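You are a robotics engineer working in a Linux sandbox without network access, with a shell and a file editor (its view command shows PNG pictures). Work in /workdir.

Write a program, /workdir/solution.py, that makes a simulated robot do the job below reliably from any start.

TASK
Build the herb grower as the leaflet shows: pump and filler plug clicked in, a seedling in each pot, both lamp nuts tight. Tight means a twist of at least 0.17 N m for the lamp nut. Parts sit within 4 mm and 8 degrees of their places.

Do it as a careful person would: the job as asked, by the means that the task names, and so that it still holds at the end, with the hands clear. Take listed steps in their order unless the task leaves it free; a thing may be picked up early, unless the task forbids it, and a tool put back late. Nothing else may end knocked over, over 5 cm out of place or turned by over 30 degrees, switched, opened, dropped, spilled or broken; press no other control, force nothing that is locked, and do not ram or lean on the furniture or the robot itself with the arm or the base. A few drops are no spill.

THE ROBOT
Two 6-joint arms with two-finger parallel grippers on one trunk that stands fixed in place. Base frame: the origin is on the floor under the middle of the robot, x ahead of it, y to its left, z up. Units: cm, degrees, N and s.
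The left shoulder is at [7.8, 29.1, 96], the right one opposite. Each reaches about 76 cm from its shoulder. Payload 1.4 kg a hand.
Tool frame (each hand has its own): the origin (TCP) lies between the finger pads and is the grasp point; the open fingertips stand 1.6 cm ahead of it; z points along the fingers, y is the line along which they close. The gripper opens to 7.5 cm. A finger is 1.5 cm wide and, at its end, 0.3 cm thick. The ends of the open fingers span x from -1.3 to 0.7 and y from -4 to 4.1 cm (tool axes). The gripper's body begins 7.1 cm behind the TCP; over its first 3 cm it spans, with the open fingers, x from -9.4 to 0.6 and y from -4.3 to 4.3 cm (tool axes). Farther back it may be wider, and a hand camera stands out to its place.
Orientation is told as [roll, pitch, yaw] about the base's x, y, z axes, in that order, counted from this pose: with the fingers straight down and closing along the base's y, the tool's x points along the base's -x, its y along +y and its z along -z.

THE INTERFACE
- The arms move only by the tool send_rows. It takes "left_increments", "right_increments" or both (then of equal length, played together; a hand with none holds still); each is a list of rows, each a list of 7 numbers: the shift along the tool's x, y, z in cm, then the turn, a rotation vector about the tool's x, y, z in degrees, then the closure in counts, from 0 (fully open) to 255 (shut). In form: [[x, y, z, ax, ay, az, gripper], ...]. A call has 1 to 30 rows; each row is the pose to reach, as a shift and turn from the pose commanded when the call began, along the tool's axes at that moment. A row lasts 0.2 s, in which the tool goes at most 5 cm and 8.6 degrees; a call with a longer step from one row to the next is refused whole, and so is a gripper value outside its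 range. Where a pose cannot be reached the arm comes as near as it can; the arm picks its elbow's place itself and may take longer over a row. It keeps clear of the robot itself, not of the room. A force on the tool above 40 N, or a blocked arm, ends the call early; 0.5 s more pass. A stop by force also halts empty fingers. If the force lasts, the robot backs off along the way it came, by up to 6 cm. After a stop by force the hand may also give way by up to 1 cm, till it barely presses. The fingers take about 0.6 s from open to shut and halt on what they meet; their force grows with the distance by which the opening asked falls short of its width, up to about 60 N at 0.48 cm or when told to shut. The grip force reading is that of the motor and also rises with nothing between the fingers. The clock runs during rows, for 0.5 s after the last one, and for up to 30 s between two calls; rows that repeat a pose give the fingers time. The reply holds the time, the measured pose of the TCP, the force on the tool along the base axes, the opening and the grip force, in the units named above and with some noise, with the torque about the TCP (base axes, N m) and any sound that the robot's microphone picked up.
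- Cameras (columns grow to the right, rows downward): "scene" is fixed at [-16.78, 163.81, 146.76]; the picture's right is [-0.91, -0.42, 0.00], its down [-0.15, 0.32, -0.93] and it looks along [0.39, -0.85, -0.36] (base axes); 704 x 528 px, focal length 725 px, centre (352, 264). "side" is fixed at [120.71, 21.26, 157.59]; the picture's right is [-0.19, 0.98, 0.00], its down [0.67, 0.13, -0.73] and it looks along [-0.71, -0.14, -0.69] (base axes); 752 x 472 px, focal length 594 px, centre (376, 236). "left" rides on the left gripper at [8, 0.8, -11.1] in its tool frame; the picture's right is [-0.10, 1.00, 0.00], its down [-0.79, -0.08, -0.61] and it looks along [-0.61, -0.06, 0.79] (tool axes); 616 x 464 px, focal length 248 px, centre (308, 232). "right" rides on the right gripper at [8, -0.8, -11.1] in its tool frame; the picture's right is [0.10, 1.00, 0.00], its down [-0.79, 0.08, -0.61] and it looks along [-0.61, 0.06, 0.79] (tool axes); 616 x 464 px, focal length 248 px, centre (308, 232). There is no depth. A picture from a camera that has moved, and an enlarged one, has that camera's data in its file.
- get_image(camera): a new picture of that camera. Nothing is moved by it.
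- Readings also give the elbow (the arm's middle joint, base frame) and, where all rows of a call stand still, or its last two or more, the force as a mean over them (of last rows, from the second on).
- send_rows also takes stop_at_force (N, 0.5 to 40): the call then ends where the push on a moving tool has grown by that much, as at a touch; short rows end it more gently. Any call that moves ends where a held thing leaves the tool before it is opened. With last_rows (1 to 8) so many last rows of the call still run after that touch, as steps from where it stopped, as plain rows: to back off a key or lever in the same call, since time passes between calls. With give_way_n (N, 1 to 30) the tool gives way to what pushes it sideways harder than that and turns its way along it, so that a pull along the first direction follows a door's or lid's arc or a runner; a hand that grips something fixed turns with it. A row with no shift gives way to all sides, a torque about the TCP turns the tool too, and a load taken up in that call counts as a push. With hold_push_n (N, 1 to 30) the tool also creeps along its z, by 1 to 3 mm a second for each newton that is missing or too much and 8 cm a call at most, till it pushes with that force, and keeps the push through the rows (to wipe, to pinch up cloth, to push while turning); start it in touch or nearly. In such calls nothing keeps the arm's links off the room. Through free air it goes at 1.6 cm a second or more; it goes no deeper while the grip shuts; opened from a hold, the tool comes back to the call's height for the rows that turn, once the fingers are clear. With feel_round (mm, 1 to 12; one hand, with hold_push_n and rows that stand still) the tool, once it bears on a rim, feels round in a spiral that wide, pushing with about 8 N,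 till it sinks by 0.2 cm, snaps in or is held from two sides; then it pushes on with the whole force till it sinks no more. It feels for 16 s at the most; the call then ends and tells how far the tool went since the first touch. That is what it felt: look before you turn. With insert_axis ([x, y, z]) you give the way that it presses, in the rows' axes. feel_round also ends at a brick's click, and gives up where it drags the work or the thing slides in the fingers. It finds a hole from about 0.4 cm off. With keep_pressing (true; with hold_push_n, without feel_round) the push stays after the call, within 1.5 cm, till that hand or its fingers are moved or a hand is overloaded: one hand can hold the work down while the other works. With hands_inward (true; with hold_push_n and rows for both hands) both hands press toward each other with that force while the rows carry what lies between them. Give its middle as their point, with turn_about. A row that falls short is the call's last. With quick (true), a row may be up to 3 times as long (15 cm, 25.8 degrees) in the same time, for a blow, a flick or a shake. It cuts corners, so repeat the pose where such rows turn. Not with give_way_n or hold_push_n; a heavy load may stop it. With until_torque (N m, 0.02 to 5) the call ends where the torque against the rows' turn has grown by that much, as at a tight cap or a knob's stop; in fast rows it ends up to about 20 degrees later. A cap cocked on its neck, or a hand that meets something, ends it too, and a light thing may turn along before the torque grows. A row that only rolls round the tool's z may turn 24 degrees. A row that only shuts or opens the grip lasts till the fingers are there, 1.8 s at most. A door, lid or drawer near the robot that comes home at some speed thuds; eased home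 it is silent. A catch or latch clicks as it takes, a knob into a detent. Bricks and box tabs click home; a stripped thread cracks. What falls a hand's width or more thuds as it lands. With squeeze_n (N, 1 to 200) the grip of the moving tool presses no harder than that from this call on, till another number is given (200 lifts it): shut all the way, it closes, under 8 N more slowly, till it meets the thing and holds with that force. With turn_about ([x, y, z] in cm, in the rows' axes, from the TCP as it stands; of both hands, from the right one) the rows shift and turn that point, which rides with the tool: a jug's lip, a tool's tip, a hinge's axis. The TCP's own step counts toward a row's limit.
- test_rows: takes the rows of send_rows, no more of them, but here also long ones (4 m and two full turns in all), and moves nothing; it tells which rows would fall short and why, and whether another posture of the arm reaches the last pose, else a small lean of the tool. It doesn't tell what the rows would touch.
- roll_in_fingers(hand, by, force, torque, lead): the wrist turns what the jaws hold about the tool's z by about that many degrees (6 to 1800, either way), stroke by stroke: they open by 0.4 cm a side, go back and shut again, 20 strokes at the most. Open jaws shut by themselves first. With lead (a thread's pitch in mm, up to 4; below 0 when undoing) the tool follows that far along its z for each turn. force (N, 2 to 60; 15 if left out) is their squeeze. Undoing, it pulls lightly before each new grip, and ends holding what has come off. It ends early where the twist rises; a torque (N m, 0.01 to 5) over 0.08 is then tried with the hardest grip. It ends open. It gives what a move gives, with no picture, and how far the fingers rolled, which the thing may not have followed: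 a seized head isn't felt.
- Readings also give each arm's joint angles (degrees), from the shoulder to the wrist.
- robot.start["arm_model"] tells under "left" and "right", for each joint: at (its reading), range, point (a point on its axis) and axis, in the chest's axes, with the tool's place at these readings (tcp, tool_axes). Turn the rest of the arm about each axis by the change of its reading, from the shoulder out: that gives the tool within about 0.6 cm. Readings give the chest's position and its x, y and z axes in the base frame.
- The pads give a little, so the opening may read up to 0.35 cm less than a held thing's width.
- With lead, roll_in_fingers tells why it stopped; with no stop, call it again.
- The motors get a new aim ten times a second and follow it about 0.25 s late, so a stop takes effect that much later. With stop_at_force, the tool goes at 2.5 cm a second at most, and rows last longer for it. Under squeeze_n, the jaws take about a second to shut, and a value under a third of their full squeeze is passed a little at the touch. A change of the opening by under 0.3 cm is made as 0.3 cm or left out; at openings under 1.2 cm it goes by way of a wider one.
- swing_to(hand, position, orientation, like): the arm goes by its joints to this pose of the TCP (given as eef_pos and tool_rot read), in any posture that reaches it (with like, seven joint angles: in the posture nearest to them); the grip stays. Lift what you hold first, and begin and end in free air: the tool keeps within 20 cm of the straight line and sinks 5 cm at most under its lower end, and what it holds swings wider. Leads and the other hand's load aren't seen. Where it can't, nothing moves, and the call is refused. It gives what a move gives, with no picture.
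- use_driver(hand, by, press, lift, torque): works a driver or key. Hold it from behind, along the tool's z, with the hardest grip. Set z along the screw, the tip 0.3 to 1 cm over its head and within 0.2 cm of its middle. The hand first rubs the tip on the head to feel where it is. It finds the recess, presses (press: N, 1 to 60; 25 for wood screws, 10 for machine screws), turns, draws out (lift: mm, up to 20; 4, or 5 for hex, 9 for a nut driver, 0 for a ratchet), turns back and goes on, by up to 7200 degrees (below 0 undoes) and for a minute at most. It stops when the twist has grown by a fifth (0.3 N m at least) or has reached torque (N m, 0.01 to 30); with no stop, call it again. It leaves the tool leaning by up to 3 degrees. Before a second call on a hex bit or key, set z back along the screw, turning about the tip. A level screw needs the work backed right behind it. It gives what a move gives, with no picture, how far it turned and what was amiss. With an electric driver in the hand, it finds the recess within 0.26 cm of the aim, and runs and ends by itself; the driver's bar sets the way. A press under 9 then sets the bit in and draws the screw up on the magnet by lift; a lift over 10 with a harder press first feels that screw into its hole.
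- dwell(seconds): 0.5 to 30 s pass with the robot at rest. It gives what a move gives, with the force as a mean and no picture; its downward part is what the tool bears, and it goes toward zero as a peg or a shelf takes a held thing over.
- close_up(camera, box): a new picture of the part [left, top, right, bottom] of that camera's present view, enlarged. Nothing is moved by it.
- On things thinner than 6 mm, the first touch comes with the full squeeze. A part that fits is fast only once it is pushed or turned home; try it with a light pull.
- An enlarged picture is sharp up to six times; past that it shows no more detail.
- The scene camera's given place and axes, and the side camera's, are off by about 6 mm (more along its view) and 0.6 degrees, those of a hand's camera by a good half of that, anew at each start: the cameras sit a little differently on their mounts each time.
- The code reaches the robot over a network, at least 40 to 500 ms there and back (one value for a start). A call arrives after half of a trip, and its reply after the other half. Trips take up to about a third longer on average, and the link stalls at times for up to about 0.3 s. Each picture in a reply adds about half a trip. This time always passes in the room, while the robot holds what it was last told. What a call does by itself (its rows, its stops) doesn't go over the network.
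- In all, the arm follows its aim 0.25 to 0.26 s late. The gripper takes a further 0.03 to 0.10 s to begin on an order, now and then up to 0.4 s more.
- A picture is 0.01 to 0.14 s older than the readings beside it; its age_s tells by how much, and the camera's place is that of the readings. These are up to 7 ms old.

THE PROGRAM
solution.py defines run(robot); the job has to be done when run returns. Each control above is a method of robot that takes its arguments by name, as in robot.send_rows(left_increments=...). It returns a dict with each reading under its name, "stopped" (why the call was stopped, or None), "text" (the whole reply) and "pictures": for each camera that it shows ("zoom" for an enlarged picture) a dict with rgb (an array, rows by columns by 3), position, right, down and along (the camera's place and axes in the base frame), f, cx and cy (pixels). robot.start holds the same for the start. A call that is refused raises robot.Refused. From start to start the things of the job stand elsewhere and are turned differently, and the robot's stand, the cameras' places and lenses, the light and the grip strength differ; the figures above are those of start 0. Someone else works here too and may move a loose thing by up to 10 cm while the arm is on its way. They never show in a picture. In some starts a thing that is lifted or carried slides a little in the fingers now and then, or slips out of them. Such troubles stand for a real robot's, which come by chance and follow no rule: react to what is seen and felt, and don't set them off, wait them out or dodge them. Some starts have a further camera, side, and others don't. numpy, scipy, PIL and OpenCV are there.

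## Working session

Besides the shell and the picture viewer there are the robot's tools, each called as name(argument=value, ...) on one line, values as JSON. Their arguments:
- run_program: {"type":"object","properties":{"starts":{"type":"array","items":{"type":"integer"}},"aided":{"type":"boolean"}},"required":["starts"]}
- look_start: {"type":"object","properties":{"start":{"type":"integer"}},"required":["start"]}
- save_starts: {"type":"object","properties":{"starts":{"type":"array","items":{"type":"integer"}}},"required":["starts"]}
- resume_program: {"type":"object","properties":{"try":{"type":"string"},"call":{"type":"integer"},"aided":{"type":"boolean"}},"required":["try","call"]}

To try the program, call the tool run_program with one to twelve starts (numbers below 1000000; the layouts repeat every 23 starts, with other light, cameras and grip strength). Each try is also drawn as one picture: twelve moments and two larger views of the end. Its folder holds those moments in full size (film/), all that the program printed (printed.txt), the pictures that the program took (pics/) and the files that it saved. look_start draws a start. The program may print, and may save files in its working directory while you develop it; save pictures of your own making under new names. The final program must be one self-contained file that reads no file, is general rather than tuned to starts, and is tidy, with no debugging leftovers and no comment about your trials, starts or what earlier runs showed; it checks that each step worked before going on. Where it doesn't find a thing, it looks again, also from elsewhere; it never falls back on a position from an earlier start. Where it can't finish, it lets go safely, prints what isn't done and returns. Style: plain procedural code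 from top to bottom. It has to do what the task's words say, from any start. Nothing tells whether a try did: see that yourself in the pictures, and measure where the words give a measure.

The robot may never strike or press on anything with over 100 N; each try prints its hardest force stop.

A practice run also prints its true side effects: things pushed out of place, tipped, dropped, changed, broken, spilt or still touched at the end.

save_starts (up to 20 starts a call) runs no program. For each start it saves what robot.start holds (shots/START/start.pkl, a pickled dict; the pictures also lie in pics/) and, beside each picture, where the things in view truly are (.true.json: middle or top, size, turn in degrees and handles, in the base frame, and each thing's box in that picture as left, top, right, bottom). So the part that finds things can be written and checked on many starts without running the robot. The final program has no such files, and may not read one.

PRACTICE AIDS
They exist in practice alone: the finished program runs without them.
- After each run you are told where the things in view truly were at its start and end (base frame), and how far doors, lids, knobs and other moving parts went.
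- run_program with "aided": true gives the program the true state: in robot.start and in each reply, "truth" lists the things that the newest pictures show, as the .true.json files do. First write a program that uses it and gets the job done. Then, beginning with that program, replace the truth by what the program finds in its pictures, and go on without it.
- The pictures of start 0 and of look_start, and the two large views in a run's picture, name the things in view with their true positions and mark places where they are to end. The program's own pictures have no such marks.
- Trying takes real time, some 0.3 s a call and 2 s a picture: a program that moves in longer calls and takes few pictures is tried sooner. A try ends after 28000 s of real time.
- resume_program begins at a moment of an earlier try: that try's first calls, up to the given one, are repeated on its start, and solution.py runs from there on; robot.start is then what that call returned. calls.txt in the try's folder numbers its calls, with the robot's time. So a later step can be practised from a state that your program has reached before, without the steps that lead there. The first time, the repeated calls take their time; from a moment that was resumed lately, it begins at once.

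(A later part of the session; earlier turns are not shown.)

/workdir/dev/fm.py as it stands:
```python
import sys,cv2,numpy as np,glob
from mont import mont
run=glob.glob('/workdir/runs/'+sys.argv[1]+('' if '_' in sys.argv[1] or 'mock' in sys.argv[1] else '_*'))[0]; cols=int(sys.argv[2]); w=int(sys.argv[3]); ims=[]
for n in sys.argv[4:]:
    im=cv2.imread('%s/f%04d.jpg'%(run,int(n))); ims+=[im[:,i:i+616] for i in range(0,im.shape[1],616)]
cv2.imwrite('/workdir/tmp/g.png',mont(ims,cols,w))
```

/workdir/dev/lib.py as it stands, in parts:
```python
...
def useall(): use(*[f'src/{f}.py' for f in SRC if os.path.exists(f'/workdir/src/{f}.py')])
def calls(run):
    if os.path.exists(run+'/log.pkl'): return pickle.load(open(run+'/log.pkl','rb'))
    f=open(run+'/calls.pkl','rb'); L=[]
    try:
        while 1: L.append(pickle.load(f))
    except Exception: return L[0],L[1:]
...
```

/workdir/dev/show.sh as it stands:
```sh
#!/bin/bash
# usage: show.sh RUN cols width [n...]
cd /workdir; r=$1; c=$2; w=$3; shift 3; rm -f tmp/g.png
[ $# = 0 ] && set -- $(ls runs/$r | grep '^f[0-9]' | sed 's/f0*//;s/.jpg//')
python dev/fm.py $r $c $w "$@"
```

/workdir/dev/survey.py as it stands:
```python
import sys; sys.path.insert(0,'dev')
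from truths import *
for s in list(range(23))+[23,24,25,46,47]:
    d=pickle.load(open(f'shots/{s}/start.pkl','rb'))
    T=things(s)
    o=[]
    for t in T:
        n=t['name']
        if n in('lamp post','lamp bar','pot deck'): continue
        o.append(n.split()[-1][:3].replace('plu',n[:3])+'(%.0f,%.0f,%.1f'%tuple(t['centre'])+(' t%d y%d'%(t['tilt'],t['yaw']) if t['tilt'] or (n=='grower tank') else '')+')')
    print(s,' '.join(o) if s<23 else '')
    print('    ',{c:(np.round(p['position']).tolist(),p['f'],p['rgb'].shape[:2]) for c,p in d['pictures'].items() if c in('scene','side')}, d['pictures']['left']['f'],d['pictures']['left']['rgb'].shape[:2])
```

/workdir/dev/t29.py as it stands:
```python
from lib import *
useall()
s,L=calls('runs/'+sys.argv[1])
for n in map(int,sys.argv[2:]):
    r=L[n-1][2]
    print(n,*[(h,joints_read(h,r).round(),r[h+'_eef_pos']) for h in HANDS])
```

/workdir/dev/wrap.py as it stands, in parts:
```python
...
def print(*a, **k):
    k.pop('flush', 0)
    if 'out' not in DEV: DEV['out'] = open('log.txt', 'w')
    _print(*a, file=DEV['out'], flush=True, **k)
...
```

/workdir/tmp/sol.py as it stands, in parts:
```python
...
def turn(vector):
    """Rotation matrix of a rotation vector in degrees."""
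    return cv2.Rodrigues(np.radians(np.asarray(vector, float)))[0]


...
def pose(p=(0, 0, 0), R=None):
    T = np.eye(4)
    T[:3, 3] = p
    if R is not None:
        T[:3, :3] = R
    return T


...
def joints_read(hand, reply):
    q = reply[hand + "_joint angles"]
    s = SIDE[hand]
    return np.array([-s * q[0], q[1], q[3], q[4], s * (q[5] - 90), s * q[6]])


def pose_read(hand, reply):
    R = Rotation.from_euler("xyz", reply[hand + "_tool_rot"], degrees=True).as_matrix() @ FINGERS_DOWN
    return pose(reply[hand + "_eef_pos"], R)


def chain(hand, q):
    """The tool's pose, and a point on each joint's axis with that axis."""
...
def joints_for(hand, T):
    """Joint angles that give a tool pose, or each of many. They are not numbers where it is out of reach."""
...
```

```bash
cd /workdir && cat > dev/t36.py <<'E'
from lib import *
useall()
s,L=calls('runs/'+sys.argv[1])
n=int(sys.argv[2]); hand=sys.argv[3]
k=n-2
while hand+'_eef_pos' not in L[k][2]: k-=1
T0=pose_read(hand,L[k][2]); print(joints_read(hand,L[k][2]))
for row in L[n-1][1][hand+'_increments']:
    T=T0@pose(row[:3],turn(row[3:6]))
    q=joints_for(hand,T)
    P=chain(hand,q)[1]
    print(T[:3,3].round(1),q.round(),np.hypot(*(P[4]-P[0])[:2]).round(1),np.hypot(*(P[3]-P[0])[:2]).round(1))
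print(joints_read(hand,L[n-1][2]))
E
cd dev; cd ..; python dev/t36.py 048_start18 623 left; python dev/t36.py 050_start41 711 right;  python dev/t36.py 050_start41 709 right; python dev/t36.py 048_start19 701 right; cat src/survey.py
```

```text
[ 33.9 -13.5  99.   79.9 -47.3  -4.1]
[ 29.5  30.4 112.2] [ 33. -18.  99.  77. -49.  -2.] 19.8 17.0
[ 29.1  29.4 114.4] [ 32. -22.  98.  75. -51.  -1.] 17.8 14.2
[ 28.4  28.2 116.6] [ 32. -27.  98.  73. -53.   1.] 15.7 11.3
[ 27.4  26.9 118.7] [ 31. -31.  98.  70. -55.   2.] 13.4 8.3
[ 26.1  25.5 120.6] [ 30. -36.  97.  68. -57.   4.] 11.0 5.3
[ 24.5  23.9 122.5] [ 29. -40.  97.  65. -58.   6.] 8.4 2.2
[ 22.7  22.3 124.1] [ 28. -45.  97.  63. -59.   8.] 5.7 1.0
[ 20.6  20.6 125.4] [ 24. -49.  97.  60. -58.  10.] 3.0 4.1
[ 17.3  18.4 126.4] [-134.  -30.   87.  170.   81.  157.] 0.9 6.4
[ 17.3  18.4 126.4] [-134.  -30.   87.  170.   81.  157.] 0.9 6.4
[ 20.   19.8 126.8] [ 19. -50.  95.  57. -55.  12.] 2.3 4.9
[ 21.8  20.6 126.9] [ 21. -46.  94.  57. -56.  11.] 4.5 2.6
[ 23.7  21.2 126.9] [ 19. -42.  92.  57. -55.  12.] 6.7 0.4
[ 25.7  21.7 126.7] [ 17. -38.  91.  56. -53.  12.] 9.0 2.0
[ 27.8  21.9 126.3] [ 15. -34.  90.  54. -50.  13.] 11.2 4.3
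[ 29.9  21.8 125.8] [ 12. -30.  89.  53. -47.  14.] 13.5 6.7
[ 32.   21.6 125.2] [  9. -26.  88.  52. -44.  15.] 15.8 9.0
[ 34.1  21.1 124.3] [  6. -23.  87.  50. -40.  16.] 18.1 11.4
[ 36.2  20.4 123.4] [  3. -19.  86.  49. -37.  17.] 20.4 13.8
[ 38.2  19.4 122.3] [ -0. -15.  85.  47. -34.  19.] 22.7 16.1
[ -7.5 -54.1  98.2  54.1 -28.9  17.9]
[20.  47.  49.7 61.3 48.1 68.9]
[52.4 -2.8 96.6] [20. 47. 50. 61. 48. 69.] 49.1 46.3
[52.2 -3.4 94.9] [20. 48. 50. 62. 46. 69.] 49.2 46.8
[51.2 -3.2 94.9] [22. 34. 76. 36. 39. 46.] 46.0 41.9
[50.7 -3.2 94.9] [25. 27. 89. 20. 28. 28.] 43.7 38.6
[50.2 -3.1 94.8] [28. 23. 96. 13. 14. 14.] 42.2 36.7
[50.  -2.9 94.8] [32. 22. 98. 11. -1.  0.] 41.8 36.1
[49.9 -2.6 94.8] [ 36.  24.  95.  14. -16. -13.] 42.5 37.0
[49.9 -2.2 94.9] [ 40.  28.  87.  23. -30. -29.] 44.1 39.2
[50.  -1.7 94.8] [ 42.  36.  72.  40. -40. -47.] 46.6 42.7
[50.3 -1.2 94.7] [ 43.  51.  44.  69. -47. -70.] 49.5 47.5
[ 43.   49.7  43.7  67.7 -47.8 -69.5]
[20.1 46.8 49.8 61.4 48.  69. ]
[52.3 -2.8 96.6] [20. 47. 50. 62. 48. 69.] 49.1 46.3
[52.1 -3.3 94.9] [20. 48. 50. 62. 46. 69.] 49.2 46.7
[51.1 -3.2 94.9] [22. 34. 76. 36. 39. 46.] 46.0 41.8
[50.5 -3.1 94.9] [25. 27. 89. 21. 28. 28.] 43.7 38.6
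[50.1 -3.  94.9] [28. 23. 96. 13. 14. 14.] 42.2 36.6
[49.9 -2.8 94.8] [32. 22. 98. 11. -1.  0.] 41.8 36.1
[49.8 -2.5 94.8] [ 36.  24.  95.  14. -16. -13.] 42.4 37.0
[49.8 -2.1 94.9] [ 40.  28.  87.  24. -30. -28.] 44.1 39.2
[49.9 -1.6 94.9] [ 42.  36.  72.  41. -40. -47.] 46.5 42.7
[50.2 -1.1 94.8] [ 43.  51.  45.  69. -47. -70.] 49.5 47.5
[ 43.1  49.7  43.8  67.8 -47.8 -69.8]
[13.8 46.4 50.6 70.5 49.8 75.1]
[51.9 -8.4 96. ] [14. 47. 50. 71. 50. 75.] 47.8 46.2
[51.7 -9.  94.5] [14. 48. 51. 71. 48. 75.] 48.0 46.6
[51.1 -8.7 94.6] [15. 33. 77. 43. 42. 50.] 44.9 41.5
[50.6 -8.6 94.4] [18. 25. 92. 25. 31. 30.] 42.3 37.6
[50.2 -8.5 94.3] [ 21.  20. 100.  15.  18.  14.] 40.5 35.3
[50.  -8.3 94.2] [ 26.  18. 102.  12.   2.   0.] 39.9 34.4
[50.  -8.  94.2] [ 30.  20. 100.  15. -14. -14.] 40.4 35.1
[50.1 -7.6 94.4] [ 34.  24.  93.  23. -28. -30.] 42.0 37.2
[50.4 -7.2 94.5] [ 36.  31.  80.  39. -40. -49.] 44.4 40.8
[50.6 -6.8 94.5] [ 38.  44.  56.  66. -46. -73.] 47.4 45.7
[ 37.8  42.6  56.6  63.9 -47.4 -71.9]


# ---------------------------------------------------------------- a first look round

# Poses of the left hand, high above any table: x, y, z, heading, tilt and lean. The right hand mirrors them.
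SURVEY = ((46, 11, 93, 15, 60, -30), (37, 12, 93, 35, 20, -35), (40, 11, 95, 35, -10, -15), (51, 30, 93, 95, 15, -5),
          (45, 37, 94, 90, 60, -5), (30, 60, 95, 60, 45, 0), (20, 54, 95, 70, 0, 10), (23, 59, 102, 15, -5, 25),
          (27, 66, 107, -35, 0, 35), (35, 64, 94, -15, 30, -5), (39, 58, 92, -35, 60, 25), (32, 40, 92, -45, 50, -10),
          (52, 22, 93, -70, 65, 40), (54, 21, 109, -95, -15, 40), (48, 26, 98, -5, 25, 0))


def survey():
    """Views of the table and the room from many poses of both hands."""
    views = []
    for x, y, z, heading, tilt, lean in SURVEY:
        goals = {hand: joints_for(hand, pose([x, y * s, z], tool_turn(heading * s, tilt, lean * s))) for hand, s in SIDE.items()}
        send({hand: commands_for(hand, by_joints(hand, ARMS[hand]["true"], q) + [q]) for hand, q in goals.items()})
        views += [take(hand) for hand in HANDS]
    return views
```

```bash
cd /workdir && for f in runs/0{47,48,49,50}_*/log.txt; do grep -B3 -E "TROUBLE the .* isn't where" $f | grep -E "refit|TROUBLE" | cut -c1-200 | sed "s|^|${f:5:12} |"; done | tail -70; cat src/fit.py
```

```text
048_start1/l [480 701s]   refit post n145 m0.88 w0.67 err [ 0.14 -0.11 -0.17] tilt 0.9/1 | tank n55 m0.96 w0.63 err [ 0.01 -0.06 -0.05] tilt 0.1/0 |
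048_start1/l [484 705s]   refit post n134 m0.86 w0.57 err [ 0.14 -0.05 -0.17] tilt 0.9/1 | tank n78 m0.38 w0.27 err [ 0.01  0.35 -0.05] tilt 0.1/0 |
048_start1/l [484 705s] TROUBLE the tank isn't where it was
048_start1/l [491 712s]   refit post n129 m0.89 w0.58 err [ 0.1  -0.04 -0.11] tilt 0.7/1 | tank n56 m0.40 w0.31 err [-0.05  0.1  -0.05] tilt 0.1/0 |
048_start1/l [495 716s]   refit post n145 m0.85 w0.74 err [-0.04 -0.01 -0.19] tilt 0.8/1 | tank n62 m0.27 w0.19 err [ 0.03  0.2  -0.05] tilt 0.1/0 |
048_start1/l [495 716s] TROUBLE the tank isn't where it was
048_start1/l [520 761s]   refit post n138 m0.90 w0.74 err [ 0.04 -0.   -0.02] tilt 1.5/2 | tank n45 m0.48 w0.31 err [-0.08  0.31 -0.05] tilt 0.1/0 |
048_start1/l [524 765s]   refit post n148 m0.83 w0.16 err [-0.16  0.09 -0.15] tilt 6.7/1 | tank n60 m0.25 w0.19 err [-0.04  0.2  -0.05] tilt 0.1/0 |
048_start1/l [524 765s] TROUBLE the tank isn't where it was
048_start14/ [158 326s]   refit deck n557 m0.40 w0.12 err [ 0.03  2.94 -0.08] tilt 0.1/0 |
048_start14/ [158 326s] TROUBLE the deck isn't where it was
048_start15/ [135 242s]   refit pump n207 m0.73 w0.22 err [ 0.23 -0.21  0.11] tilt 92.2/92 |
048_start15/ [135 242s] TROUBLE the pump isn't where it was
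048_start15/ [572 1006s]   refit post n142 m0.92 w0.73 err [ 0.08 -0.05 -0.15] tilt 0.9/1 | tank n57 m0.97 w0.62 err [-0.   -0.1   0.02] tilt 0.1/0 |
048_start15/ [576 1011s]   refit post n138 m0.88 w0.58 err [ 0.13 -0.03 -0.02] tilt 0.9/1 | tank n74 m0.36 w0.27 err [-0.03  0.31  0.02] tilt 0.1/0 |
048_start15/ [576 1011s] TROUBLE the tank isn't where it was
048_start15/ [583 1019s]   refit post n141 m0.93 w0.74 err [ 0.1  -0.09 -0.01] tilt 1.6/1 | tank n55 m0.89 w0.61 err [ 0.01 -0.21  0.03] tilt 0.1/0 |
048_start15/ [587 1023s]   refit post n151 m0.87 w0.75 err [ 0.2  -0.1  -0.09] tilt 0.9/0 | tank n68 m0.33 w0.24 err [-0.03  0.23  0.02] tilt 0.1/0 |
048_start15/ [587 1023s] TROUBLE the tank isn't where it was
048_start15/ [626 1102s]   refit post n151 m0.91 w0.78 err [ 0.19 -0.07 -0.09] tilt 0.7/1 | tank n62 m0.27 w0.19 err [0.04 0.19 0.02] tilt 0.1/0 |
048_start15/ [626 1102s] TROUBLE the tank isn't where it was
048_start17/ [415 630s]   refit post n153 m0.94 w0.82 err [ 0.17 -0.17  0.05] tilt 1.5/1 | tank n54 m0.87 w0.62 err [-0.01 -0.13 -0.06] tilt 0.1/0 |
048_start17/ [419 634s]   refit post n147 m0.87 w0.76 err [ 0.06 -0.05 -0.06] tilt 0.7/1 | tank n79 m0.34 w0.24 err [-0.06  0.33 -0.06] tilt 0.1/0 |
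048_start17/ [419 634s] TROUBLE the tank isn't where it was
048_start17/ [425 640s]   refit post n146 m0.92 w0.77 err [ 0.05 -0.08 -0.08] tilt 0.6/1 | tank n59 m0.97 w0.63 err [-0.09 -0.09 -0.06] tilt 0.1/0 |
048_start17/ [429 644s]   refit post n141 m0.91 w0.60 err [ 0.15 -0.17 -0.12] tilt 0.8/1 | tank n75 m0.34 w0.25 err [-0.11  0.33 -0.07] tilt 0.1/0 |
048_start17/ [429 644s] TROUBLE the tank isn't where it was
048_start18/ [290 479s]   refit pot n212 m0.00 w0.00 err [-7.48  0.31  0.21] tilt 0.0/75 |
048_start18/ [290 479s] TROUBLE the pot isn't where it was
048_start18/ [560 903s]   refit bar n411 m0.12 w0.02 err [-1.2  -0.21 -0.12] tilt 0.0/0 |
048_start18/ [563 910s]   refit bar n683 m0.17 w0.02 err [-0.8  -0.14 -0.12] tilt 0.3/0 |
048_start18/ [563 910s] TROUBLE the bar isn't where it was
048_start3/l [440 663s]   refit post n246 m0.91 w0.31 err [ 0.75  0.02 -0.15] tilt 90.4/90 |
048_start3/l [440 663s] TROUBLE the post isn't where it was
050_start23/ [558 933s]   refit bar n851 m0.96 w0.88 err [0.17 0.11 0.03] tilt 6.1/6 | tank n43 m0.95 w0.61 err [0.05 0.15 0.07] tilt 0.1/0 |
050_start23/ [558 933s] TROUBLE the tank isn't where it was
050_start38/ [577 1058s]   refit bar n561 m0.99 w0.93 err [ 0.14  0.2  -0.04] tilt 7.6/7 | post n60 m0.18 w0.17 err [ 0.27 -0.15  0.08] tilt 0.1/1 |
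050_start38/ [577 1058s] TROUBLE the post isn't where it was
050_start39/ [573 990s]   refit bar n850 m0.93 w0.98 err [ 0.03 -0.11 -0.1 ] tilt 7.4/8 | post n64 m0.88 w0.22 err [ 0.22 -0.05 -0.01] tilt 0.1/2 |
050_start39/ [573 990s] TROUBLE the post isn't where it was
050_start39/ [590 1015s]   refit bar n556 m0.77 w0.67 err [-0.1   0.01 -0.03] tilt 7.7/8 | post n145 m0.81 w0.15 err [-0.07 -0.05  0.  ] tilt 0.0/0 |
050_start39/ [590 1015s] TROUBLE the post isn't where it was
050_start40/ [369 780s]   refit seedling n183 m0.79 w0.90 err [ 0.74 -0.51 -0.5 ] tilt 1.7/3 | pot n210 m0.61 w0.10 err [ 0.26 -0.06 -0.12] tilt 0.1/0 |
050_start40/ [369 780s] TROUBLE the pot isn't where it was


# ---------------------------------------------------------------- fitting shapes to pictures

CONTRASTS = np.array([[0.33, 0.7, -0.35], [0.33, -0.7, -0.35], [0.33, 0.0, 0.7]], np.float32)
SWELL = 0.04  # how much fatter or thinner than its shape a thing may look


def outline(body, view, scene):
    """Points on the edges of a body that a view should show, with the colours expected on both sides.

    A face that is seen nearly edge on mirrors the room, so no colour is expected of it."""
    origin = view["eye"]["T"][:3, 3]
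    eye = apply(inv(body["T"]), origin)
    a, b, left, right = body["shape"]["edges"].transpose(1, 0, 2)
    sees_left, sees_right = ((eye - a) * left).sum(1) > 0, ((eye - a) * right).sum(1) > 0
    shown = (sees_left != sees_right) | (sees_left & ((left * right).sum(1) < 0.5))
    a, b = a[shown], b[shown]
    spacing = np.maximum(4 * np.linalg.norm((a + b) / 2 - eye, axis=1) / view["f"], 0.05 + body["shape"]["radius"] / 80)
    local, which = along_edges(a, b, spacing)
    points = apply(body["T"], local)
    pixels, depth = project(view, points)
    keep = in_picture(view, pixels, depth)
    if keep.sum() < 6:
        return None
    local, points, pixels, depth, which = local[keep], points[keep], pixels[keep], depth[keep], which[keep]
    tangent = unit(project(view, points + 0.01 * unit(b - a)[which] @ body["T"][:3, :3].T)[0] - pixels)
    normal = tangent[:, ::-1] * [1, -1]
    scale = view["f"] / depth
    aside = np.maximum(1.2, 0.05 * scale)[:, None] * normal
    bodies = [body] + [other for other in scene if other is not body] + view["arms"]
    met, who, colour = [v.reshape(5, -1) for v in
                        cast(origin, rays_of(view, np.vstack([pixels + k * aside for k in (0, -1, 1, -3, 3)])), bodies)]
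    distance = np.linalg.norm(points - origin, axis=1)
    covered = (who > 0) & (met < distance - 0.3) & (who >= len(bodies) - len(view["arms"]))
    keep = (met[0] > distance - 0.15) & ~covered.any(0) & (who[1:3] == 0).any(0)
    keep &= (colour[1] != colour[2]) | ~np.isin(colour[1], (BLACK, BROWN))
    colour[1:3][(who[1:3] == who[3:]) & (np.abs(met[1:3] - met[3:]) * scale > 7 * np.linalg.norm(aside, axis=1))] = OTHER
    if keep.sum() < 6:
        return None
    return dict(body=body, view=view, local=local[keep], pixels=pixels[keep], normal=normal[keep], scale=scale[keep],
                colours=colour[1:3, keep].T, outward=(who[1, keep] == 0) * 1.0 - (who[2, keep] == 0))


def search_edges(line, reach):
    """Look across an outline, `reach` cm to either side, for the three likeliest edges at each point."""
    step = np.maximum(0.6, reach * line["scale"] / 14)
    steps = np.arange(-17, 18)
    across = line["pixels"][:, None] + (step[:, None] * steps)[..., None] * line["normal"][:, None]
    sideways = (line["normal"][:, ::-1] * [1, -1] * np.maximum(1.2, 0.04 * line["scale"])[:, None])[:, None]
    rgb = sum(sample(line["view"]["smooth"], across + k * sideways) * line["view"]["gain"] for k in (-1, 0, 1)) / 3
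    slope = np.linalg.norm((rgb[:, 2:] - rgb[:, :-2]) @ CONTRASTS, axis=2)
    before, here, after = slope[:, 1:-3], slope[:, 2:-2], slope[:, 3:-1]
    place = (steps[3:-3] + np.clip(0.5 * (after - before) / np.maximum(2 * here - before - after, 1e-3), -0.5, 0.5))
    place *= step[:, None]
    score = here ** 2 / (here ** 2 + 12.0 ** 2) * (here >= before) * (here > after) * (here > 4)
    score *= np.abs(place) < (reach * line["scale"] + 2)[:, None]
    suits = np.take_along_axis(colours_of(rgb), line["colours"][:, None], 2)
    unknown = line["colours"] == OTHER
    suits -= 0.7 * suits[..., ::-1] * (unknown > unknown[:, ::-1])[:, None]
    score *= (0.15 + 0.85 * suits[:, :-6, 0]) * (0.15 + 0.85 * suits[:, 6:, 1])
    best = np.argsort(-score, axis=1)[:, :3]
    line["found"], line["score"] = np.take_along_axis(place, best, 1), np.take_along_axis(score, best, 1)


def alone(body, *doubt):
    """A group of one body, with its doubt told about its middle."""
    return [body], doubt, pose(middle_of(body))


def fit(views, groups, scene, reaches=(0.6, 0.25, 0.1), steady=False):
    """Move bodies, and within their doubt the cameras, till the outlines lie on the edges in the pictures.

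    A group holds bodies that move as one, how far they may be from where they are believed to be, in cm and degrees,
    and the frame in which that is told. Each body is given the number of its outline points in view, the share of
    them that found an edge, and that share for the direction in which it is least."""
    eyes = {id(view["eye"]): view["eye"] for view in views}.values()
    bodies = [body for group in groups for body in group[0]]
    groups = groups + [([eye], (1e-3, 1e-3) if steady else eye["doubt"], eye["T"]) for eye in eyes]
    pivots = [frame[:3, 3].copy() for _, _, frame in groups]
    number = {id(thing): i for i, group in enumerate(groups) for thing in group[0]}
    firmness = block_diag(*[frame[:3, :3] / half ** 2 @ frame[:3, :3].T for _, doubt, frame in groups
                            for half in np.repeat(doubt, 6 // len(doubt)).reshape(2, 3)])
    slots, moved = np.arange(len(firmness)).reshape(-1, 6), np.zeros(len(firmness))
    lines = []
    for reach in reaches:
        lines = [line for view in views for body in bodies for line in [outline(body, view, scene)] if line]
        for line in lines:
            search_edges(line, reach)
        for width in np.array([0.7, 0.5, 0.35, 0.25, 0.2]) * reach:
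            H, g = firmness.copy(), -firmness @ moved
            for line in lines:
                body, view = line["body"], line["view"]
                C = view["eye"]["T"]
                points = apply(body["T"], line["local"])
                pixels, depth = project(view, points)
                misses = line["found"] - ((pixels - line["pixels"]) * line["normal"]).sum(1)[:, None]
                trust = line["score"] / (1 + misses ** 2 / (1 + (1.5 * width * line["scale"][:, None]) ** 2)) ** 2
                pick = np.arange(len(trust)), trust.argmax(1)
                noise = np.hypot(0.6, 0.03 * line["scale"])
                line["off"] = np.where(line["score"][pick] > 0.08, np.abs(misses[pick]) / noise, np.inf)
                weight = trust[pick] / noise ** 2 / (3 + len(noise) / (10 * body["shape"]["radius"]))
                pull = np.c_[view["f"] * line["normal"], -((pixels - view["centre"]) * line["normal"]).sum(1)]
                pull = line["pull"] = pull / np.maximum(depth, 1)[:, None] @ C[:3, :3].T
                i, j = number[id(body)], number[id(view["eye"])]
                J = np.c_[pull, np.radians(np.cross(points - pivots[i], pull)), -pull, -np.radians(np.cross(points - pivots[j], pull))]
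                k, swell = np.r_[slots[i], slots[j]], SWELL * line["outward"] * line["scale"]
                weighed = (J - np.outer(swell, swell * weight @ J) / (1 + swell * weight @ swell)) * weight[:, None]
                H[np.ix_(k, k)] += weighed.T @ J
                g[k] += weighed.T @ misses[pick]
            change = np.linalg.solve(H, g)
            moved += change
            for group, pivot, step in zip(groups, pivots, change.reshape(-1, 6)):
                for thing in group[0]:
                    thing["T"] = shifted(about(pivot, step[3:]) @ thing["T"], step[:3])
                pivot += step[:3]
    for body in bodies:
        off = np.concatenate([line["off"] for line in lines if line["body"] is body] + [[np.inf]])
        pull = unit(np.vstack([line["pull"] for line in lines if line["body"] is body] + [UP]))
        near = off < 3.5
        shares = np.linalg.eigvals(np.linalg.solve(pull.T @ pull + np.eye(3), pull[near].T @ pull[near] + near.mean() * np.eye(3)))
        body.update(seen=len(off) - 1, match=np.mean(off < 2), weakest=shares.real.min())
    return linesgrep: runs/047_*/log.txt: No such file or directory
grep: runs/049_*/log.txt: No such file or directory
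```

```bash
cd /workdir && awk -F'[][ ]' '$2>=355 && $2<=392' runs/050_start40/log.txt | cut -c1-330 | grep -v -E "home"; dev/show.sh 050_start40 3 500 369 373 377
```

```text
[355 760s]   refit seedling n192 m0.95 w0.79 err [-0.    0.13  0.03] tilt 0.2/0 |
[362 771s]    fingers 3.28 0.1 [-0.92 -0.33  0.1 ]
[363 772s]    fingers 3.0 0.7 [-0.29 -0.15 -0.05]
[364 773s]    fingers 3.28 0.0 [-0.88 -0.54 -0.3 ]
[365 774s]    fingers 2.92 2.5 [-0.22 -0.42  0.01]
[366 777s] kept holding seedling
[369 780s]   slip? held 0.55 best 0.67 (0.3858341278988199, 2.018669029662401)
[369 780s]   refit seedling n183 m0.79 w0.90 err [ 0.74 -0.51 -0.5 ] tilt 1.7/3 | pot n210 m0.61 w0.10 err [ 0.26 -0.06 -0.12] tilt 0.1/0 |
[369 780s] TROUBLE the pot isn't where it was
[369 780s] kept STEP
[372 786s]   refit tank n380 m0.28 w0.05 err [ 0.22 -0.23 -0.08] tilt 0.1/0 |
[372 786s] WATCH tank 380 0.28 0.05 | deck 758 0.56 0.20 | plug 122 0.46 0.18 | pot 103 0.62 0.19 | pot 141 0.40 0.10 | pot 107 0.61 0.17 | pot 134 0.53 0.28 | seedling 56 0.53 0.20 | seedling 56 0.53 0.11 | pump 0 0.00 0.00 |
[377 795s] grower 2003 [51.95  7.36] 1974 [51.85  7.06] 1963 [51.85  7.06] 1961 [51.85  7.06] 1959 [51.86  7.06] 1954 [51.85  7.05] 1946 [51.85  7.05] 1946 [51.85  7.07] 1939 [51.85  7.05] 1932 [51.85  7.05] 1931 [51.85  7.05] 1920 [51.85  7.05]
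[377 795s]   refit tank n1096 m0.59 w0.72 err [ 0.03 -0.11  0.15] tilt 0.1/0 |
[377 795s] kept holding seedling
[380 833s]   slip? held 0.71 best 0.73 (0.24290421212373212, 2.7230629866170526)
[380 833s]   refit seedling n185 m0.94 w0.94 err [ 0.46 -0.28 -0.24] tilt 2.0/2 | pot n203 m0.64 w0.26 err [0.05 0.13 0.11] tilt 0.1/0 |
[384 843s] down [-0.11  0.14 -0.21 -0.25  0.    0.29] [ 6.4  3.7 -0.4]
[385 844s]    fingers 3.74 0.0 [-2.5  -2.17 -0.74]
[386 845s]    fingers 3.74 0.1 [-1.05 -0.78 -0.09]
[389 847s]   refit seedling n144 m0.93 w0.90 err [ 0.13  0.   -0.11] tilt 0.6/0 | tank n25 m0.00 w0.00 err [ 0.11 -0.23 -0.03] tilt 0.1/0 |
[389 847s] seat seedling [-0.07 -0.08 -0.  ] [ 0.19 -0.55 -0.3 ]
[389 847s] kept STEP
[391 847s]   refit tank n403 m0.44 w0.58 err [ 0.07 -0.19 -0.06] tilt 0.1/0 |
[391 847s] WATCH tank 403 0.44 0.58 | deck 738 0.98 0.95 | plug 109 0.96 0.96 | pot 111 0.93 0.91 | pot 117 0.99 0.92 | pot 107 0.96 0.95 | pot 132 0.91 0.89 | seedling 56 0.86 0.84 | seedling 57 0.88 0.83 | seedling 54 0.82 0.72 | pump 0 0.00 0.00 |
[391 847s] take seedling right 20.89 [ 64.27 -34.16  78.23] tilt 0 tool [ 0.44  0.23 -0.87] rest False[ WARN:0@0.027] global loadsave.cpp:275 findDecoder imread_('/workdir/runs/050_start40/f0373.jpg'): can't open/read file: check file path/integrity
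Traceback (most recent call last):
  File "/workdir/dev/fm.py", line 5, in <module>
    im=cv2.imread('%s/f%04d.jpg'%(run,int(n))); ims+=[im[:,i:i+616] for i in range(0,im.shape[1],616)]
                                                                                     ^^^^^^^^
AttributeError: 'NoneType' object has no attribute 'shape'
```

```bash
cd /workdir && dev/show.sh 050_start40 3 500 369 372 380; cp tmp/g.png tmp/g1.png;  dev/show.sh 050_start38 2 616 577; cp tmp/g.png tmp/g2.png; dev/show.sh 050_start39 2 616 573 590; cp tmp/g.png tmp/g3.png; grep -E "pushed" runs/050*/log.txt | cut -c1-150
```

```text
(no output)
```

View /workdir/tmp/g1.png

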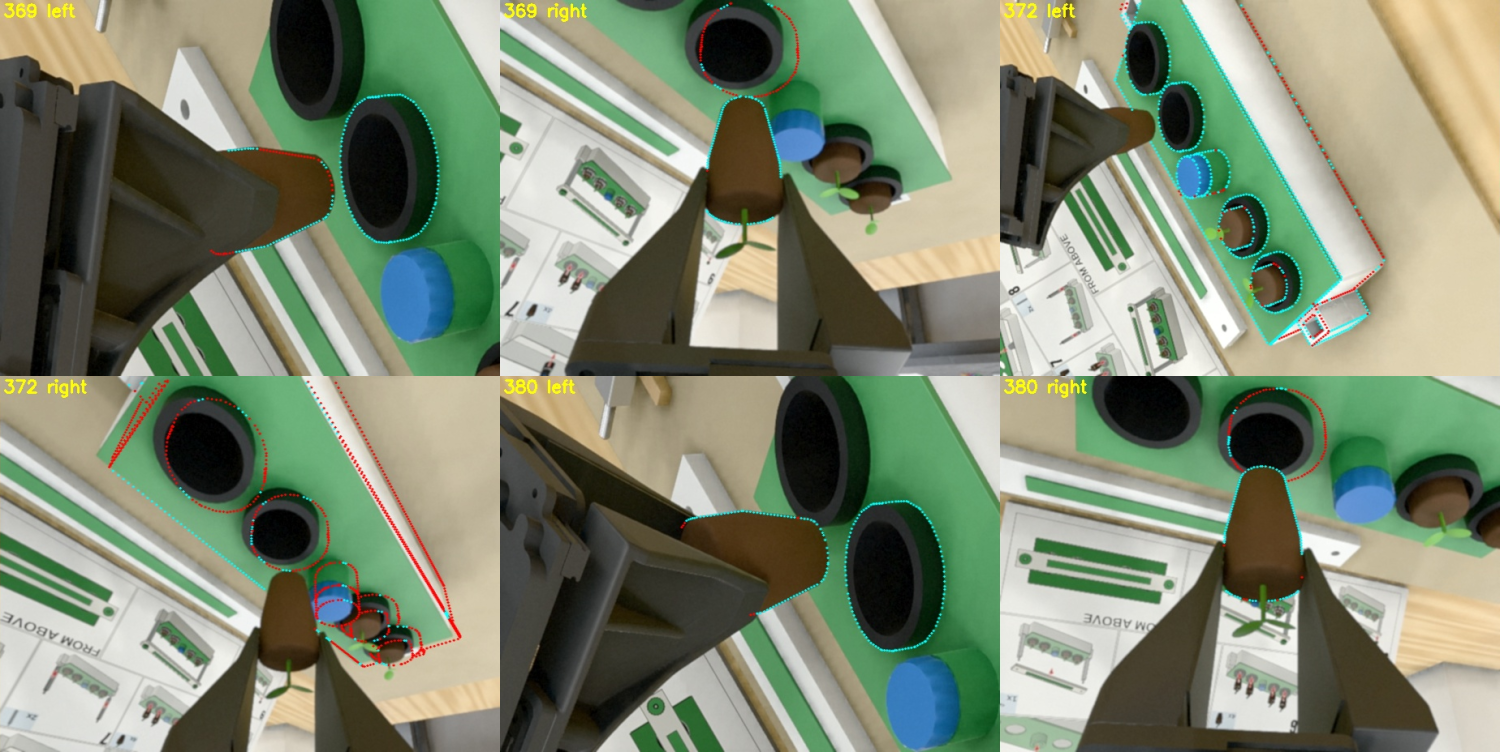

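```bash
cd /workdir && python dev/t29.py 050_start40 367 378 384; head -30 runs/050_start40/log.txt | cut -c1-300; cat src/calib.py; cat src/see.py
```

```text
367 ('left', array([ 32., -14., 100.,  79., -45.,  23.]), [30.23, 29.91, 111.04]) ('right', array([34., 66., 20., 72.,  4.,  9.]), [51.55, 1.45, 90.77])
378 ('left', array([ 32., -14., 100.,  79., -45.,  23.]), [30.23, 29.9, 111.04]) ('right', array([ 35.,  62.,  27.,  70.,  -7., -20.]), [50.96, 0.97, 90.88])
384 ('left', array([ 32., -14., 100.,  79., -45.,  23.]), [30.23, 29.91, 111.04]) ('right', array([ 35.,  60.,  45.,  52.,  -7., -21.]), [51.68, 1.8, 85.15])
   sightings 3623 5 median miss px 3.39 jit [0.03 0.02 0.02 0.02 0.02 0.02] 411
   sightings 4227 20 median miss px 0.28 jit [0.03 0.02 0.02 0.02 0.03 0.02] 470
   gain left [1.02 1.03 1.03]
   gain right [1.04 1.01 0.98]
   gain left [1.04 1.05 1.05]
   gain right [1.07 1.04 1.02]
   sightings 4644 6 median miss px 0.42 jit [0.03 0.01 0.02 0.02 0.02 0.02] 493
   sightings 5835 30 median miss px 0.35 jit [0.03 0.02 0.02 0.03 0.03 0.02] 596
   gain left [1.01 1.03 1.03]
   gain right [1.05 1.02 1.  ]
   gain left [1.03 1.04 1.05]
   gain right [1.09 1.06 1.05]
      [51.93  7.48 77.89] 6 tank 0 g242.5 s0.97 m0.87|
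      [64.41 34.47 76.44] 6 deck 0 g158.3 s0.99 m0.93|
      [66.71  0.01 75.67] 6 bar 0 g91.6 s0.96 m0.96|
      [38.06 42.03 75.26] 6 plug 46 g5.4 s0.89 m0.94| plug 46 g5.4 s0.89 m0.91| plug 46 g5.4 s0.89 m0.88|
      [ 38.47 -15.01  75.19] 6 nut 38 g3.8 s0.79 m0.95| nut 91 g3.2 s0.82 m0.62| nut 86 g3.2 s0.82 m0.62|
      [ 51.45 -35.17  75.08] 6 nut 29 g3.6 s0.75 m0.94| nut 66 g3.3 s0.78 m0.69| nut 113 g3.4 s0.78 m0.68|
      [54.43 30.46 77.04] 6 pot 0 g16.8 s0.87 m0.97| pot 43 g13.9 s0.69 m0.62| pot 46 g13.5 s0.67 m0.56|
      [41.44 21.76 77.05] 6 pot 0 g15.9 s0.88 m1.00| pot 103 g12.1 s0.66 m0.28| pot 98 g12.1 s0.69 m0.25|
      [47.74 56.32 76.1 ] 6 pot 0 g13.9 s0.77 m0.98| pot 177 g8.7 s0.43 m0.47| pot 72 g9.9 s0.56 m0.34|
      [52.   41.34 77.05] 6 pot 0 g13.7 s0.80 m1.00| pot 41 g11.1 s0.63 m0.52| pot 102 g10.7 s0.60 m0.30|
      [43.93 44.18 76.16] 6 pump 91 g9.4 s0.82 m0.89| pump 91 g9.4 s0.82 m0.87| pump 79 g8.5 s0.75 m0.66|
      [ 64.3  -34.16  78.07] 6 seedling 0 g7.9 s0.63 m0.95| seedling 0 g7.6 s0.58 m0.91| seedling 64 g4.9 s0.34 m0.34|
      [ 42.61 -42.75  77.32] 6 seedling 1 g7.7 s0.60 m0.96| seedling 48 g5.0 s0.37 m0.39| seedling 42 g4.8 s0.35 m0.36|
      [ 57.25 -12.67  78.22] 6 seedling 0 g7.8 s0.69 m0.95| seedling 73 g3.6 s0.26 m0.32| seedling 98 g2.8 s0.22 m0.28|
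      [ 40.01 -24.58  78.2 ] 6 seedling 0 g7.1 s0.62 m0.97| seedling 57 g2.6 s0.21 m0.31| seedling 58 g2.5 s0.21 m0.30|
      [ 60.58 -22.45  76.65] 6 post 92 g15.3 s0.73 m0.71| post 89 g14.6 s0.68 m0.56| post 86 g14.4 s0.71 m0.46|
      [ 60.56 -28.95  76.94] 6 post 94 g17.8 s0.74 m0.69| post 90 g16.8 s0.66 m0.60| post 89 g15.0 s0.63 m0.50|
      [97.65 53.72 75.7 ] 6 post 91 g6.4 s0.44 m0.34| post 87 g6.6 s0.47 m0.29| post 86 g6.3 s0.43 m0.30|


# ---------------------------------------------------------------- learning the arms' faults from pictures of the room

def landmarks(view):
    """Describe the distinct spots of a picture that aren't on the robot."""
    grey = cv2.cvtColor(view["rgb"], cv2.COLOR_RGB2GRAY)
    spots, marks = cv2.SIFT_create(2000, contrastThreshold=0.015).detectAndCompute(grey, (~view["hidden"]).astype(np.uint8))
    if len(spots) < 2:
        return np.zeros((2, 2)), np.zeros((2, 128), np.float32)
    flat = (np.array([spot.pt for spot in spots]) - 0.25 - view["centre"]) / view["f"]
    return flat, np.sqrt(marks / marks.sum(1, keepdims=True))


def tracks(views, spots, slack):
    """Spots that several views share: each sighting's view, the spot's number and its place in the picture plane."""
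    first = np.cumsum([0] + [len(flat) for flat, _ in spots])
    rays = [unit(np.c_[flat, np.ones(len(flat))]) @ view["eye"]["T"][:3, :3].T for view, (flat, _) in zip(views, spots)]
    links = []
    for i, j in itertools.combinations(range(len(views)), 2):
        likeness = spots[i][1] @ spots[j][1].T
        a, b = np.arange(len(likeness)), likeness.argmax(1)
        best = likeness[a, b]
        keep = best >= likeness.max(0)[b]
        likeness[a, b] = 0
        keep &= 1 - best < 0.65 * (1 - likeness.max(1))
        base = views[j]["eye"]["T"][:3, 3] - views[i]["eye"]["T"][:3, 3]
        keep &= np.abs((unit(np.cross(base, rays[i])) * rays[j][b]).sum(1)) < slack
        a, b = a[keep], b[keep]
        if slack > 0.02:
            agree = cv2.findEssentialMat(spots[i][0][a], spots[j][0][b], np.eye(3), cv2.RANSAC, 0.99, 0.004, 100)[1] \
                if len(a) >= 14 else None
            if agree is None or agree.sum() < 13:
                continue
            a, b = a[agree.ravel() > 0], b[agree.ravel() > 0]
        links.append(np.c_[a + first[i], b + first[j]])
    links = np.vstack(links).T
    graph = sparse.coo_matrix((np.ones(links.shape[1]), tuple(links)), shape=(first[-1], first[-1]))
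    seen = np.repeat(np.arange(len(views)), np.diff(first)), connected_components(graph, directed=False)[1]
    return sift_tracks((*seen, np.vstack([flat for flat, _ in spots])), np.ones(first[-1], bool))


def sift_tracks(sightings, keep):
    where, which, flat = sightings
    pairs = np.unique(np.c_[which, where][keep], axis=0)
    keep = keep & (np.bincount(pairs[:, 0], minlength=which.max() + 1)[which] >= 3)
    return where[keep], np.unique(which[keep], return_inverse=True)[1], flat[keep]


def sum_by(which, values):
    total = np.zeros((which.max() + 1, *values.shape[1:]))
    np.add.at(total, which, values)
    return total


def cross_rays(cameras, sightings):
    """The points where the sight lines of each spot meet, and by what angle each line misses."""
    where, which, flat = sightings
    origins = cameras[where, :3, 3]
    rays = unit(np.einsum("nij,nj->ni", cameras[where, :3, :3], np.c_[flat, np.ones(len(flat))]))
    misses = np.ones(len(rays))
    for _ in range(4):
        M = (np.eye(3) - rays[:, :, None] * rays[:, None]) / (misses[:, None, None] + 0.01)
        points = np.linalg.solve(sum_by(which, M) + 1e-9 * np.eye(3), sum_by(which, M @ origins[..., None]))[..., 0]
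        misses = np.linalg.norm(unit(points[which] - origins) - rays, axis=1)
    return points, misses


def place_cameras(views, jitter):
    """Set the views' cameras by the arms' faults. Gives them, and how they move with the faults and the jitter."""
    size = len(USUAL_FAULTS)
    effects = np.zeros((len(views), 6, 2 * size + jitter.size))
    for i, view in enumerate(views):
        hand, first = view["camera"], size * HANDS.index(view["camera"])
        errors, changes = joint_errors(hand, view["q"], view["way"])
        T, places, axes = chain(hand, view["q"] + errors + jitter[i])
        C = view["eye"]["T"] = T @ inv(chain(hand, view["q"])[0]) @ view["read"] @ seat_of(hand)
        turns = np.c_[np.radians(np.cross(axes, C[:3, 3] - places)), axes].T
        effects[i, :, first:first + size] = turns @ changes
        effects[i, :, first:first + size][:, SEAT] = np.kron(np.eye(2), C[:3, :3])
        effects[i, :, 2 * size + 6 * i:2 * size + 6 * i + 6] = turns
    return np.array([view["eye"]["T"] for view in views]), effects.reshape(6 * len(views), -1)


def adjust(views, sightings, jitter, widths):
    """Bundle adjustment of the arms' faults. Gives the spots whose place came out surely."""
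    where, which, flat = sightings
    surprise = np.diag(1 / FAULT_DOUBT)
    surprise[TRIM, ZEROS] = -TRIM_PER_ZERO / FAULT_DOUBT[TRIM, None]
    firmness = block_diag(surprise.T @ surprise, surprise.T @ surprise, np.eye(jitter.size) / 0.08 ** 2)
    points = None
    for width in np.array(widths) / views[0]["f"]:
        cameras, effects = place_cameras(views, jitter)
        if points is None or width > 0.005:
            points = cross_rays(cameras, sightings)[0]
        R, offset = cameras[where, :3, :3], points[which] - cameras[where, :3, 3]
        local = np.einsum("nji,nj->ni", R, offset)
        depth = np.maximum(local[:, 2:], 3)
        misses = flat - local[:, :2] / depth
        trust = (local[:, 2] > 3) / (1 + (misses ** 2).sum(1) / width ** 2)
        weight = (trust / (0.6 * width))[:, None]
        pull = (R[:, :, :2].transpose(0, 2, 1) - (local[:, :2] / depth)[..., None] * R[:, None, :, 2]) * (weight / depth)[..., None]
        swing = -np.concatenate([pull, np.radians(np.cross(offset[:, None], pull))], axis=2)
        rows = np.arange(len(flat) + 1)
        by_point = sparse.bsr_matrix((pull, which, rows)).tocsr()
        by_camera = sparse.bsr_matrix((swing, where, rows), shape=(2 * len(flat), 6 * len(views))).tocsr()
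        spread = np.linalg.inv(sum_by(which, pull.transpose(0, 2, 1) @ pull) + 1e-6 * np.eye(3))
        loose = sparse.bsr_matrix((spread, np.arange(len(points)), np.arange(len(points) + 1))).tocsr()
        shared, wanted = by_camera.T @ by_point, (misses * weight).ravel()
        H = effects.T @ (by_camera.T @ by_camera - shared @ loose @ shared.T).toarray() @ effects
        g = effects.T @ (by_camera.T @ wanted - shared @ (loose @ (by_point.T @ wanted)))
        unusual = np.concatenate([ARMS[hand]["faults"] - USUAL_FAULTS for hand in HANDS] + [jitter.ravel()])
        change = np.linalg.solve(H + firmness, g - firmness @ unusual)
        for hand, step in zip(HANDS, change[:-jitter.size].reshape(2, -1)):
            ARMS[hand]["faults"] += step
        jitter += change[-jitter.size:].reshape(-1, 6)
        points += (loose @ (by_point.T @ wanted - shared.T @ (effects @ change))).reshape(-1, 3)
    return points[(np.trace(spread, axis1=1, axis2=2) < 0.5 ** 2) & (np.bincount(which, trust > 0.4) >= 3)]


def calibrate(views):
    """Learn the arms' faults. Gives points on the surfaces around."""
    spots = [landmarks(view) for view in views]
    jitter = np.zeros((len(views), 6))
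    for slack, widths in ((0.25, (30, 20, 20, 10, 10, 5, 5, 3, 2, 1, 1)), (0.008, (2, 1, 0.7, 0.7, 0.7))):
        sightings = tracks(views, spots, slack)
        misses = cross_rays(place_cameras(views, jitter)[0], sightings)[1]
        points = adjust(views, sift_tracks(sightings, misses < 1.5 * slack), jitter, widths)
        print('   sightings',len(misses),np.bincount(sightings[0]).min(),'median miss px',round(np.median(misses)*247,2),'jit',jitter.std(0),len(points))  # DEV
    return points


# ---------------------------------------------------------------- taking pictures

def project(view, points):
    """Pixel places and depths of points in a view."""
    C = view["eye"]["T"]
    local = (points - C[:3, 3]) @ C[:3, :3]
    depth = np.maximum(local[..., 2], 0.3)
    return view["f"] * local[..., :2] / depth[..., None] + view["centre"], local[..., 2]


def rays_of(view, pixels):
    flat = (pixels - view["centre"]) / view["f"]
    return unit(np.c_[flat, np.ones(len(flat))]) @ view["eye"]["T"][:3, :3].T


def in_picture(view, pixels, depth, border=3):
    return (depth > 2) & np.all((pixels > border) & (pixels < view["size"] - 1 - border), axis=-1)


def sample(image, pixels):
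    pixels = pixels.astype(np.float32)
    return cv2.remap(image, pixels[..., 0], pixels[..., 1], cv2.INTER_LINEAR, borderMode=cv2.BORDER_REPLICATE)


def ramp(values, nought, full):
    return np.clip((values - nought) / (full - nought), 0, 1)


def colours_of(rgb):
    """How well pixels, times their camera's gain, suit each of the named colours, from 0 to 1, along a last axis."""
    r, g, b = np.moveaxis(np.log(rgb + np.float32(12)), -1, 0)
    light = (r + g + b) / 3
    leaf = ramp(g - r, 0.05, 0.2) * ramp(g - b, 0.08, 0.25)
    blue = ramp(b - r, 0.3, 0.6) * ramp(b - g, 0.12, 0.3)
    plain = (1 - leaf) * (1 - blue)
    dark, ruddy = np.maximum(plain * ramp(light, 4.45, 4.0), ramp(light, 3.6, 3.2)), ramp(r - g, 0.12, 0.26)
    return np.stack([dark * (1 - 0.3 * ruddy),
                     dark * (0.7 + 0.3 * ruddy),
                     leaf * ramp(b - r, -0.5, -0.25),
                     blue,
                     plain * ramp(light, 4.2, 4.7) * ramp(b - r, -0.26, -0.13),
                     plain * ramp(light, 3.8, 4.2) * ramp(b - r, -0.36, -0.16),
                     plain * ramp(light, 3.9, 4.3) * ramp(b - r, -0.13, -0.28),
                     np.ones_like(light)], axis=-1)


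def covered_by(view, bodies):
    """The part of a picture that these bodies cover, with a rim round it."""
    u, v = np.meshgrid(np.arange(3.5, view["size"][0], 8), np.arange(3.5, view["size"][1], 8))
    who = cast(view["eye"]["T"][:3, 3], rays_of(view, np.c_[u.ravel(), v.ravel()]), bodies)[1].reshape(u.shape)
    return cv2.resize(cv2.dilate((who >= 0).astype(np.uint8), np.ones((3, 3))), tuple(view["size"].tolist())) > 0


def camera_now(camera):
    """A camera as it stands, without a picture."""
    lens = JOB["lenses"][camera]
    if camera in HANDS:
        return dict(lens, eye=dict(T=ARMS[camera]["T"] @ ARMS[camera]["mount"] @ seat_of(camera), doubt=(0.08, 0.1)))
    return dict(lens, eye=dict(T=lens["T"], doubt=(0.2, 0.06)))


def take(camera, points=None):
    """A view from a camera: the whole picture, or the part round some points, enlarged."""
    view = dict(camera_now(camera), camera=camera)
    if points is None:
        picture = JOB["robot"].get_image(camera=camera)["pictures"][camera]
    else:
        pixels = np.clip(project(view, points)[0], 0, view["size"])
        half = np.clip((np.ptp(pixels, axis=0) / view["size"]).max(), 1 / 6, 1) * view["size"] / 2
        middle = np.clip((pixels.min(0) + pixels.max(0)) / 2, half, view["size"] - half)
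        box = np.round(np.r_[middle - half, middle + half]).astype(int).tolist()
        picture = JOB["robot"].close_up(camera=camera, box=box)["pictures"]["zoom"]
    view.update(lens_of(picture), rgb=picture["rgb"], arms=robot_bodies("left") + robot_bodies("right"))
    if camera in HANDS:
        arm = ARMS[camera]
        view.update(q=arm["q"], way=arm["way"], read=camera_read(picture))
        view["eye"]["T"] = arm["mend"] @ view["read"] @ seat_of(camera)
    view.update(hidden=covered_by(view, view["arms"]), smooth=cv2.GaussianBlur(view["rgb"], (0, 0), 0.6))
    return view
```

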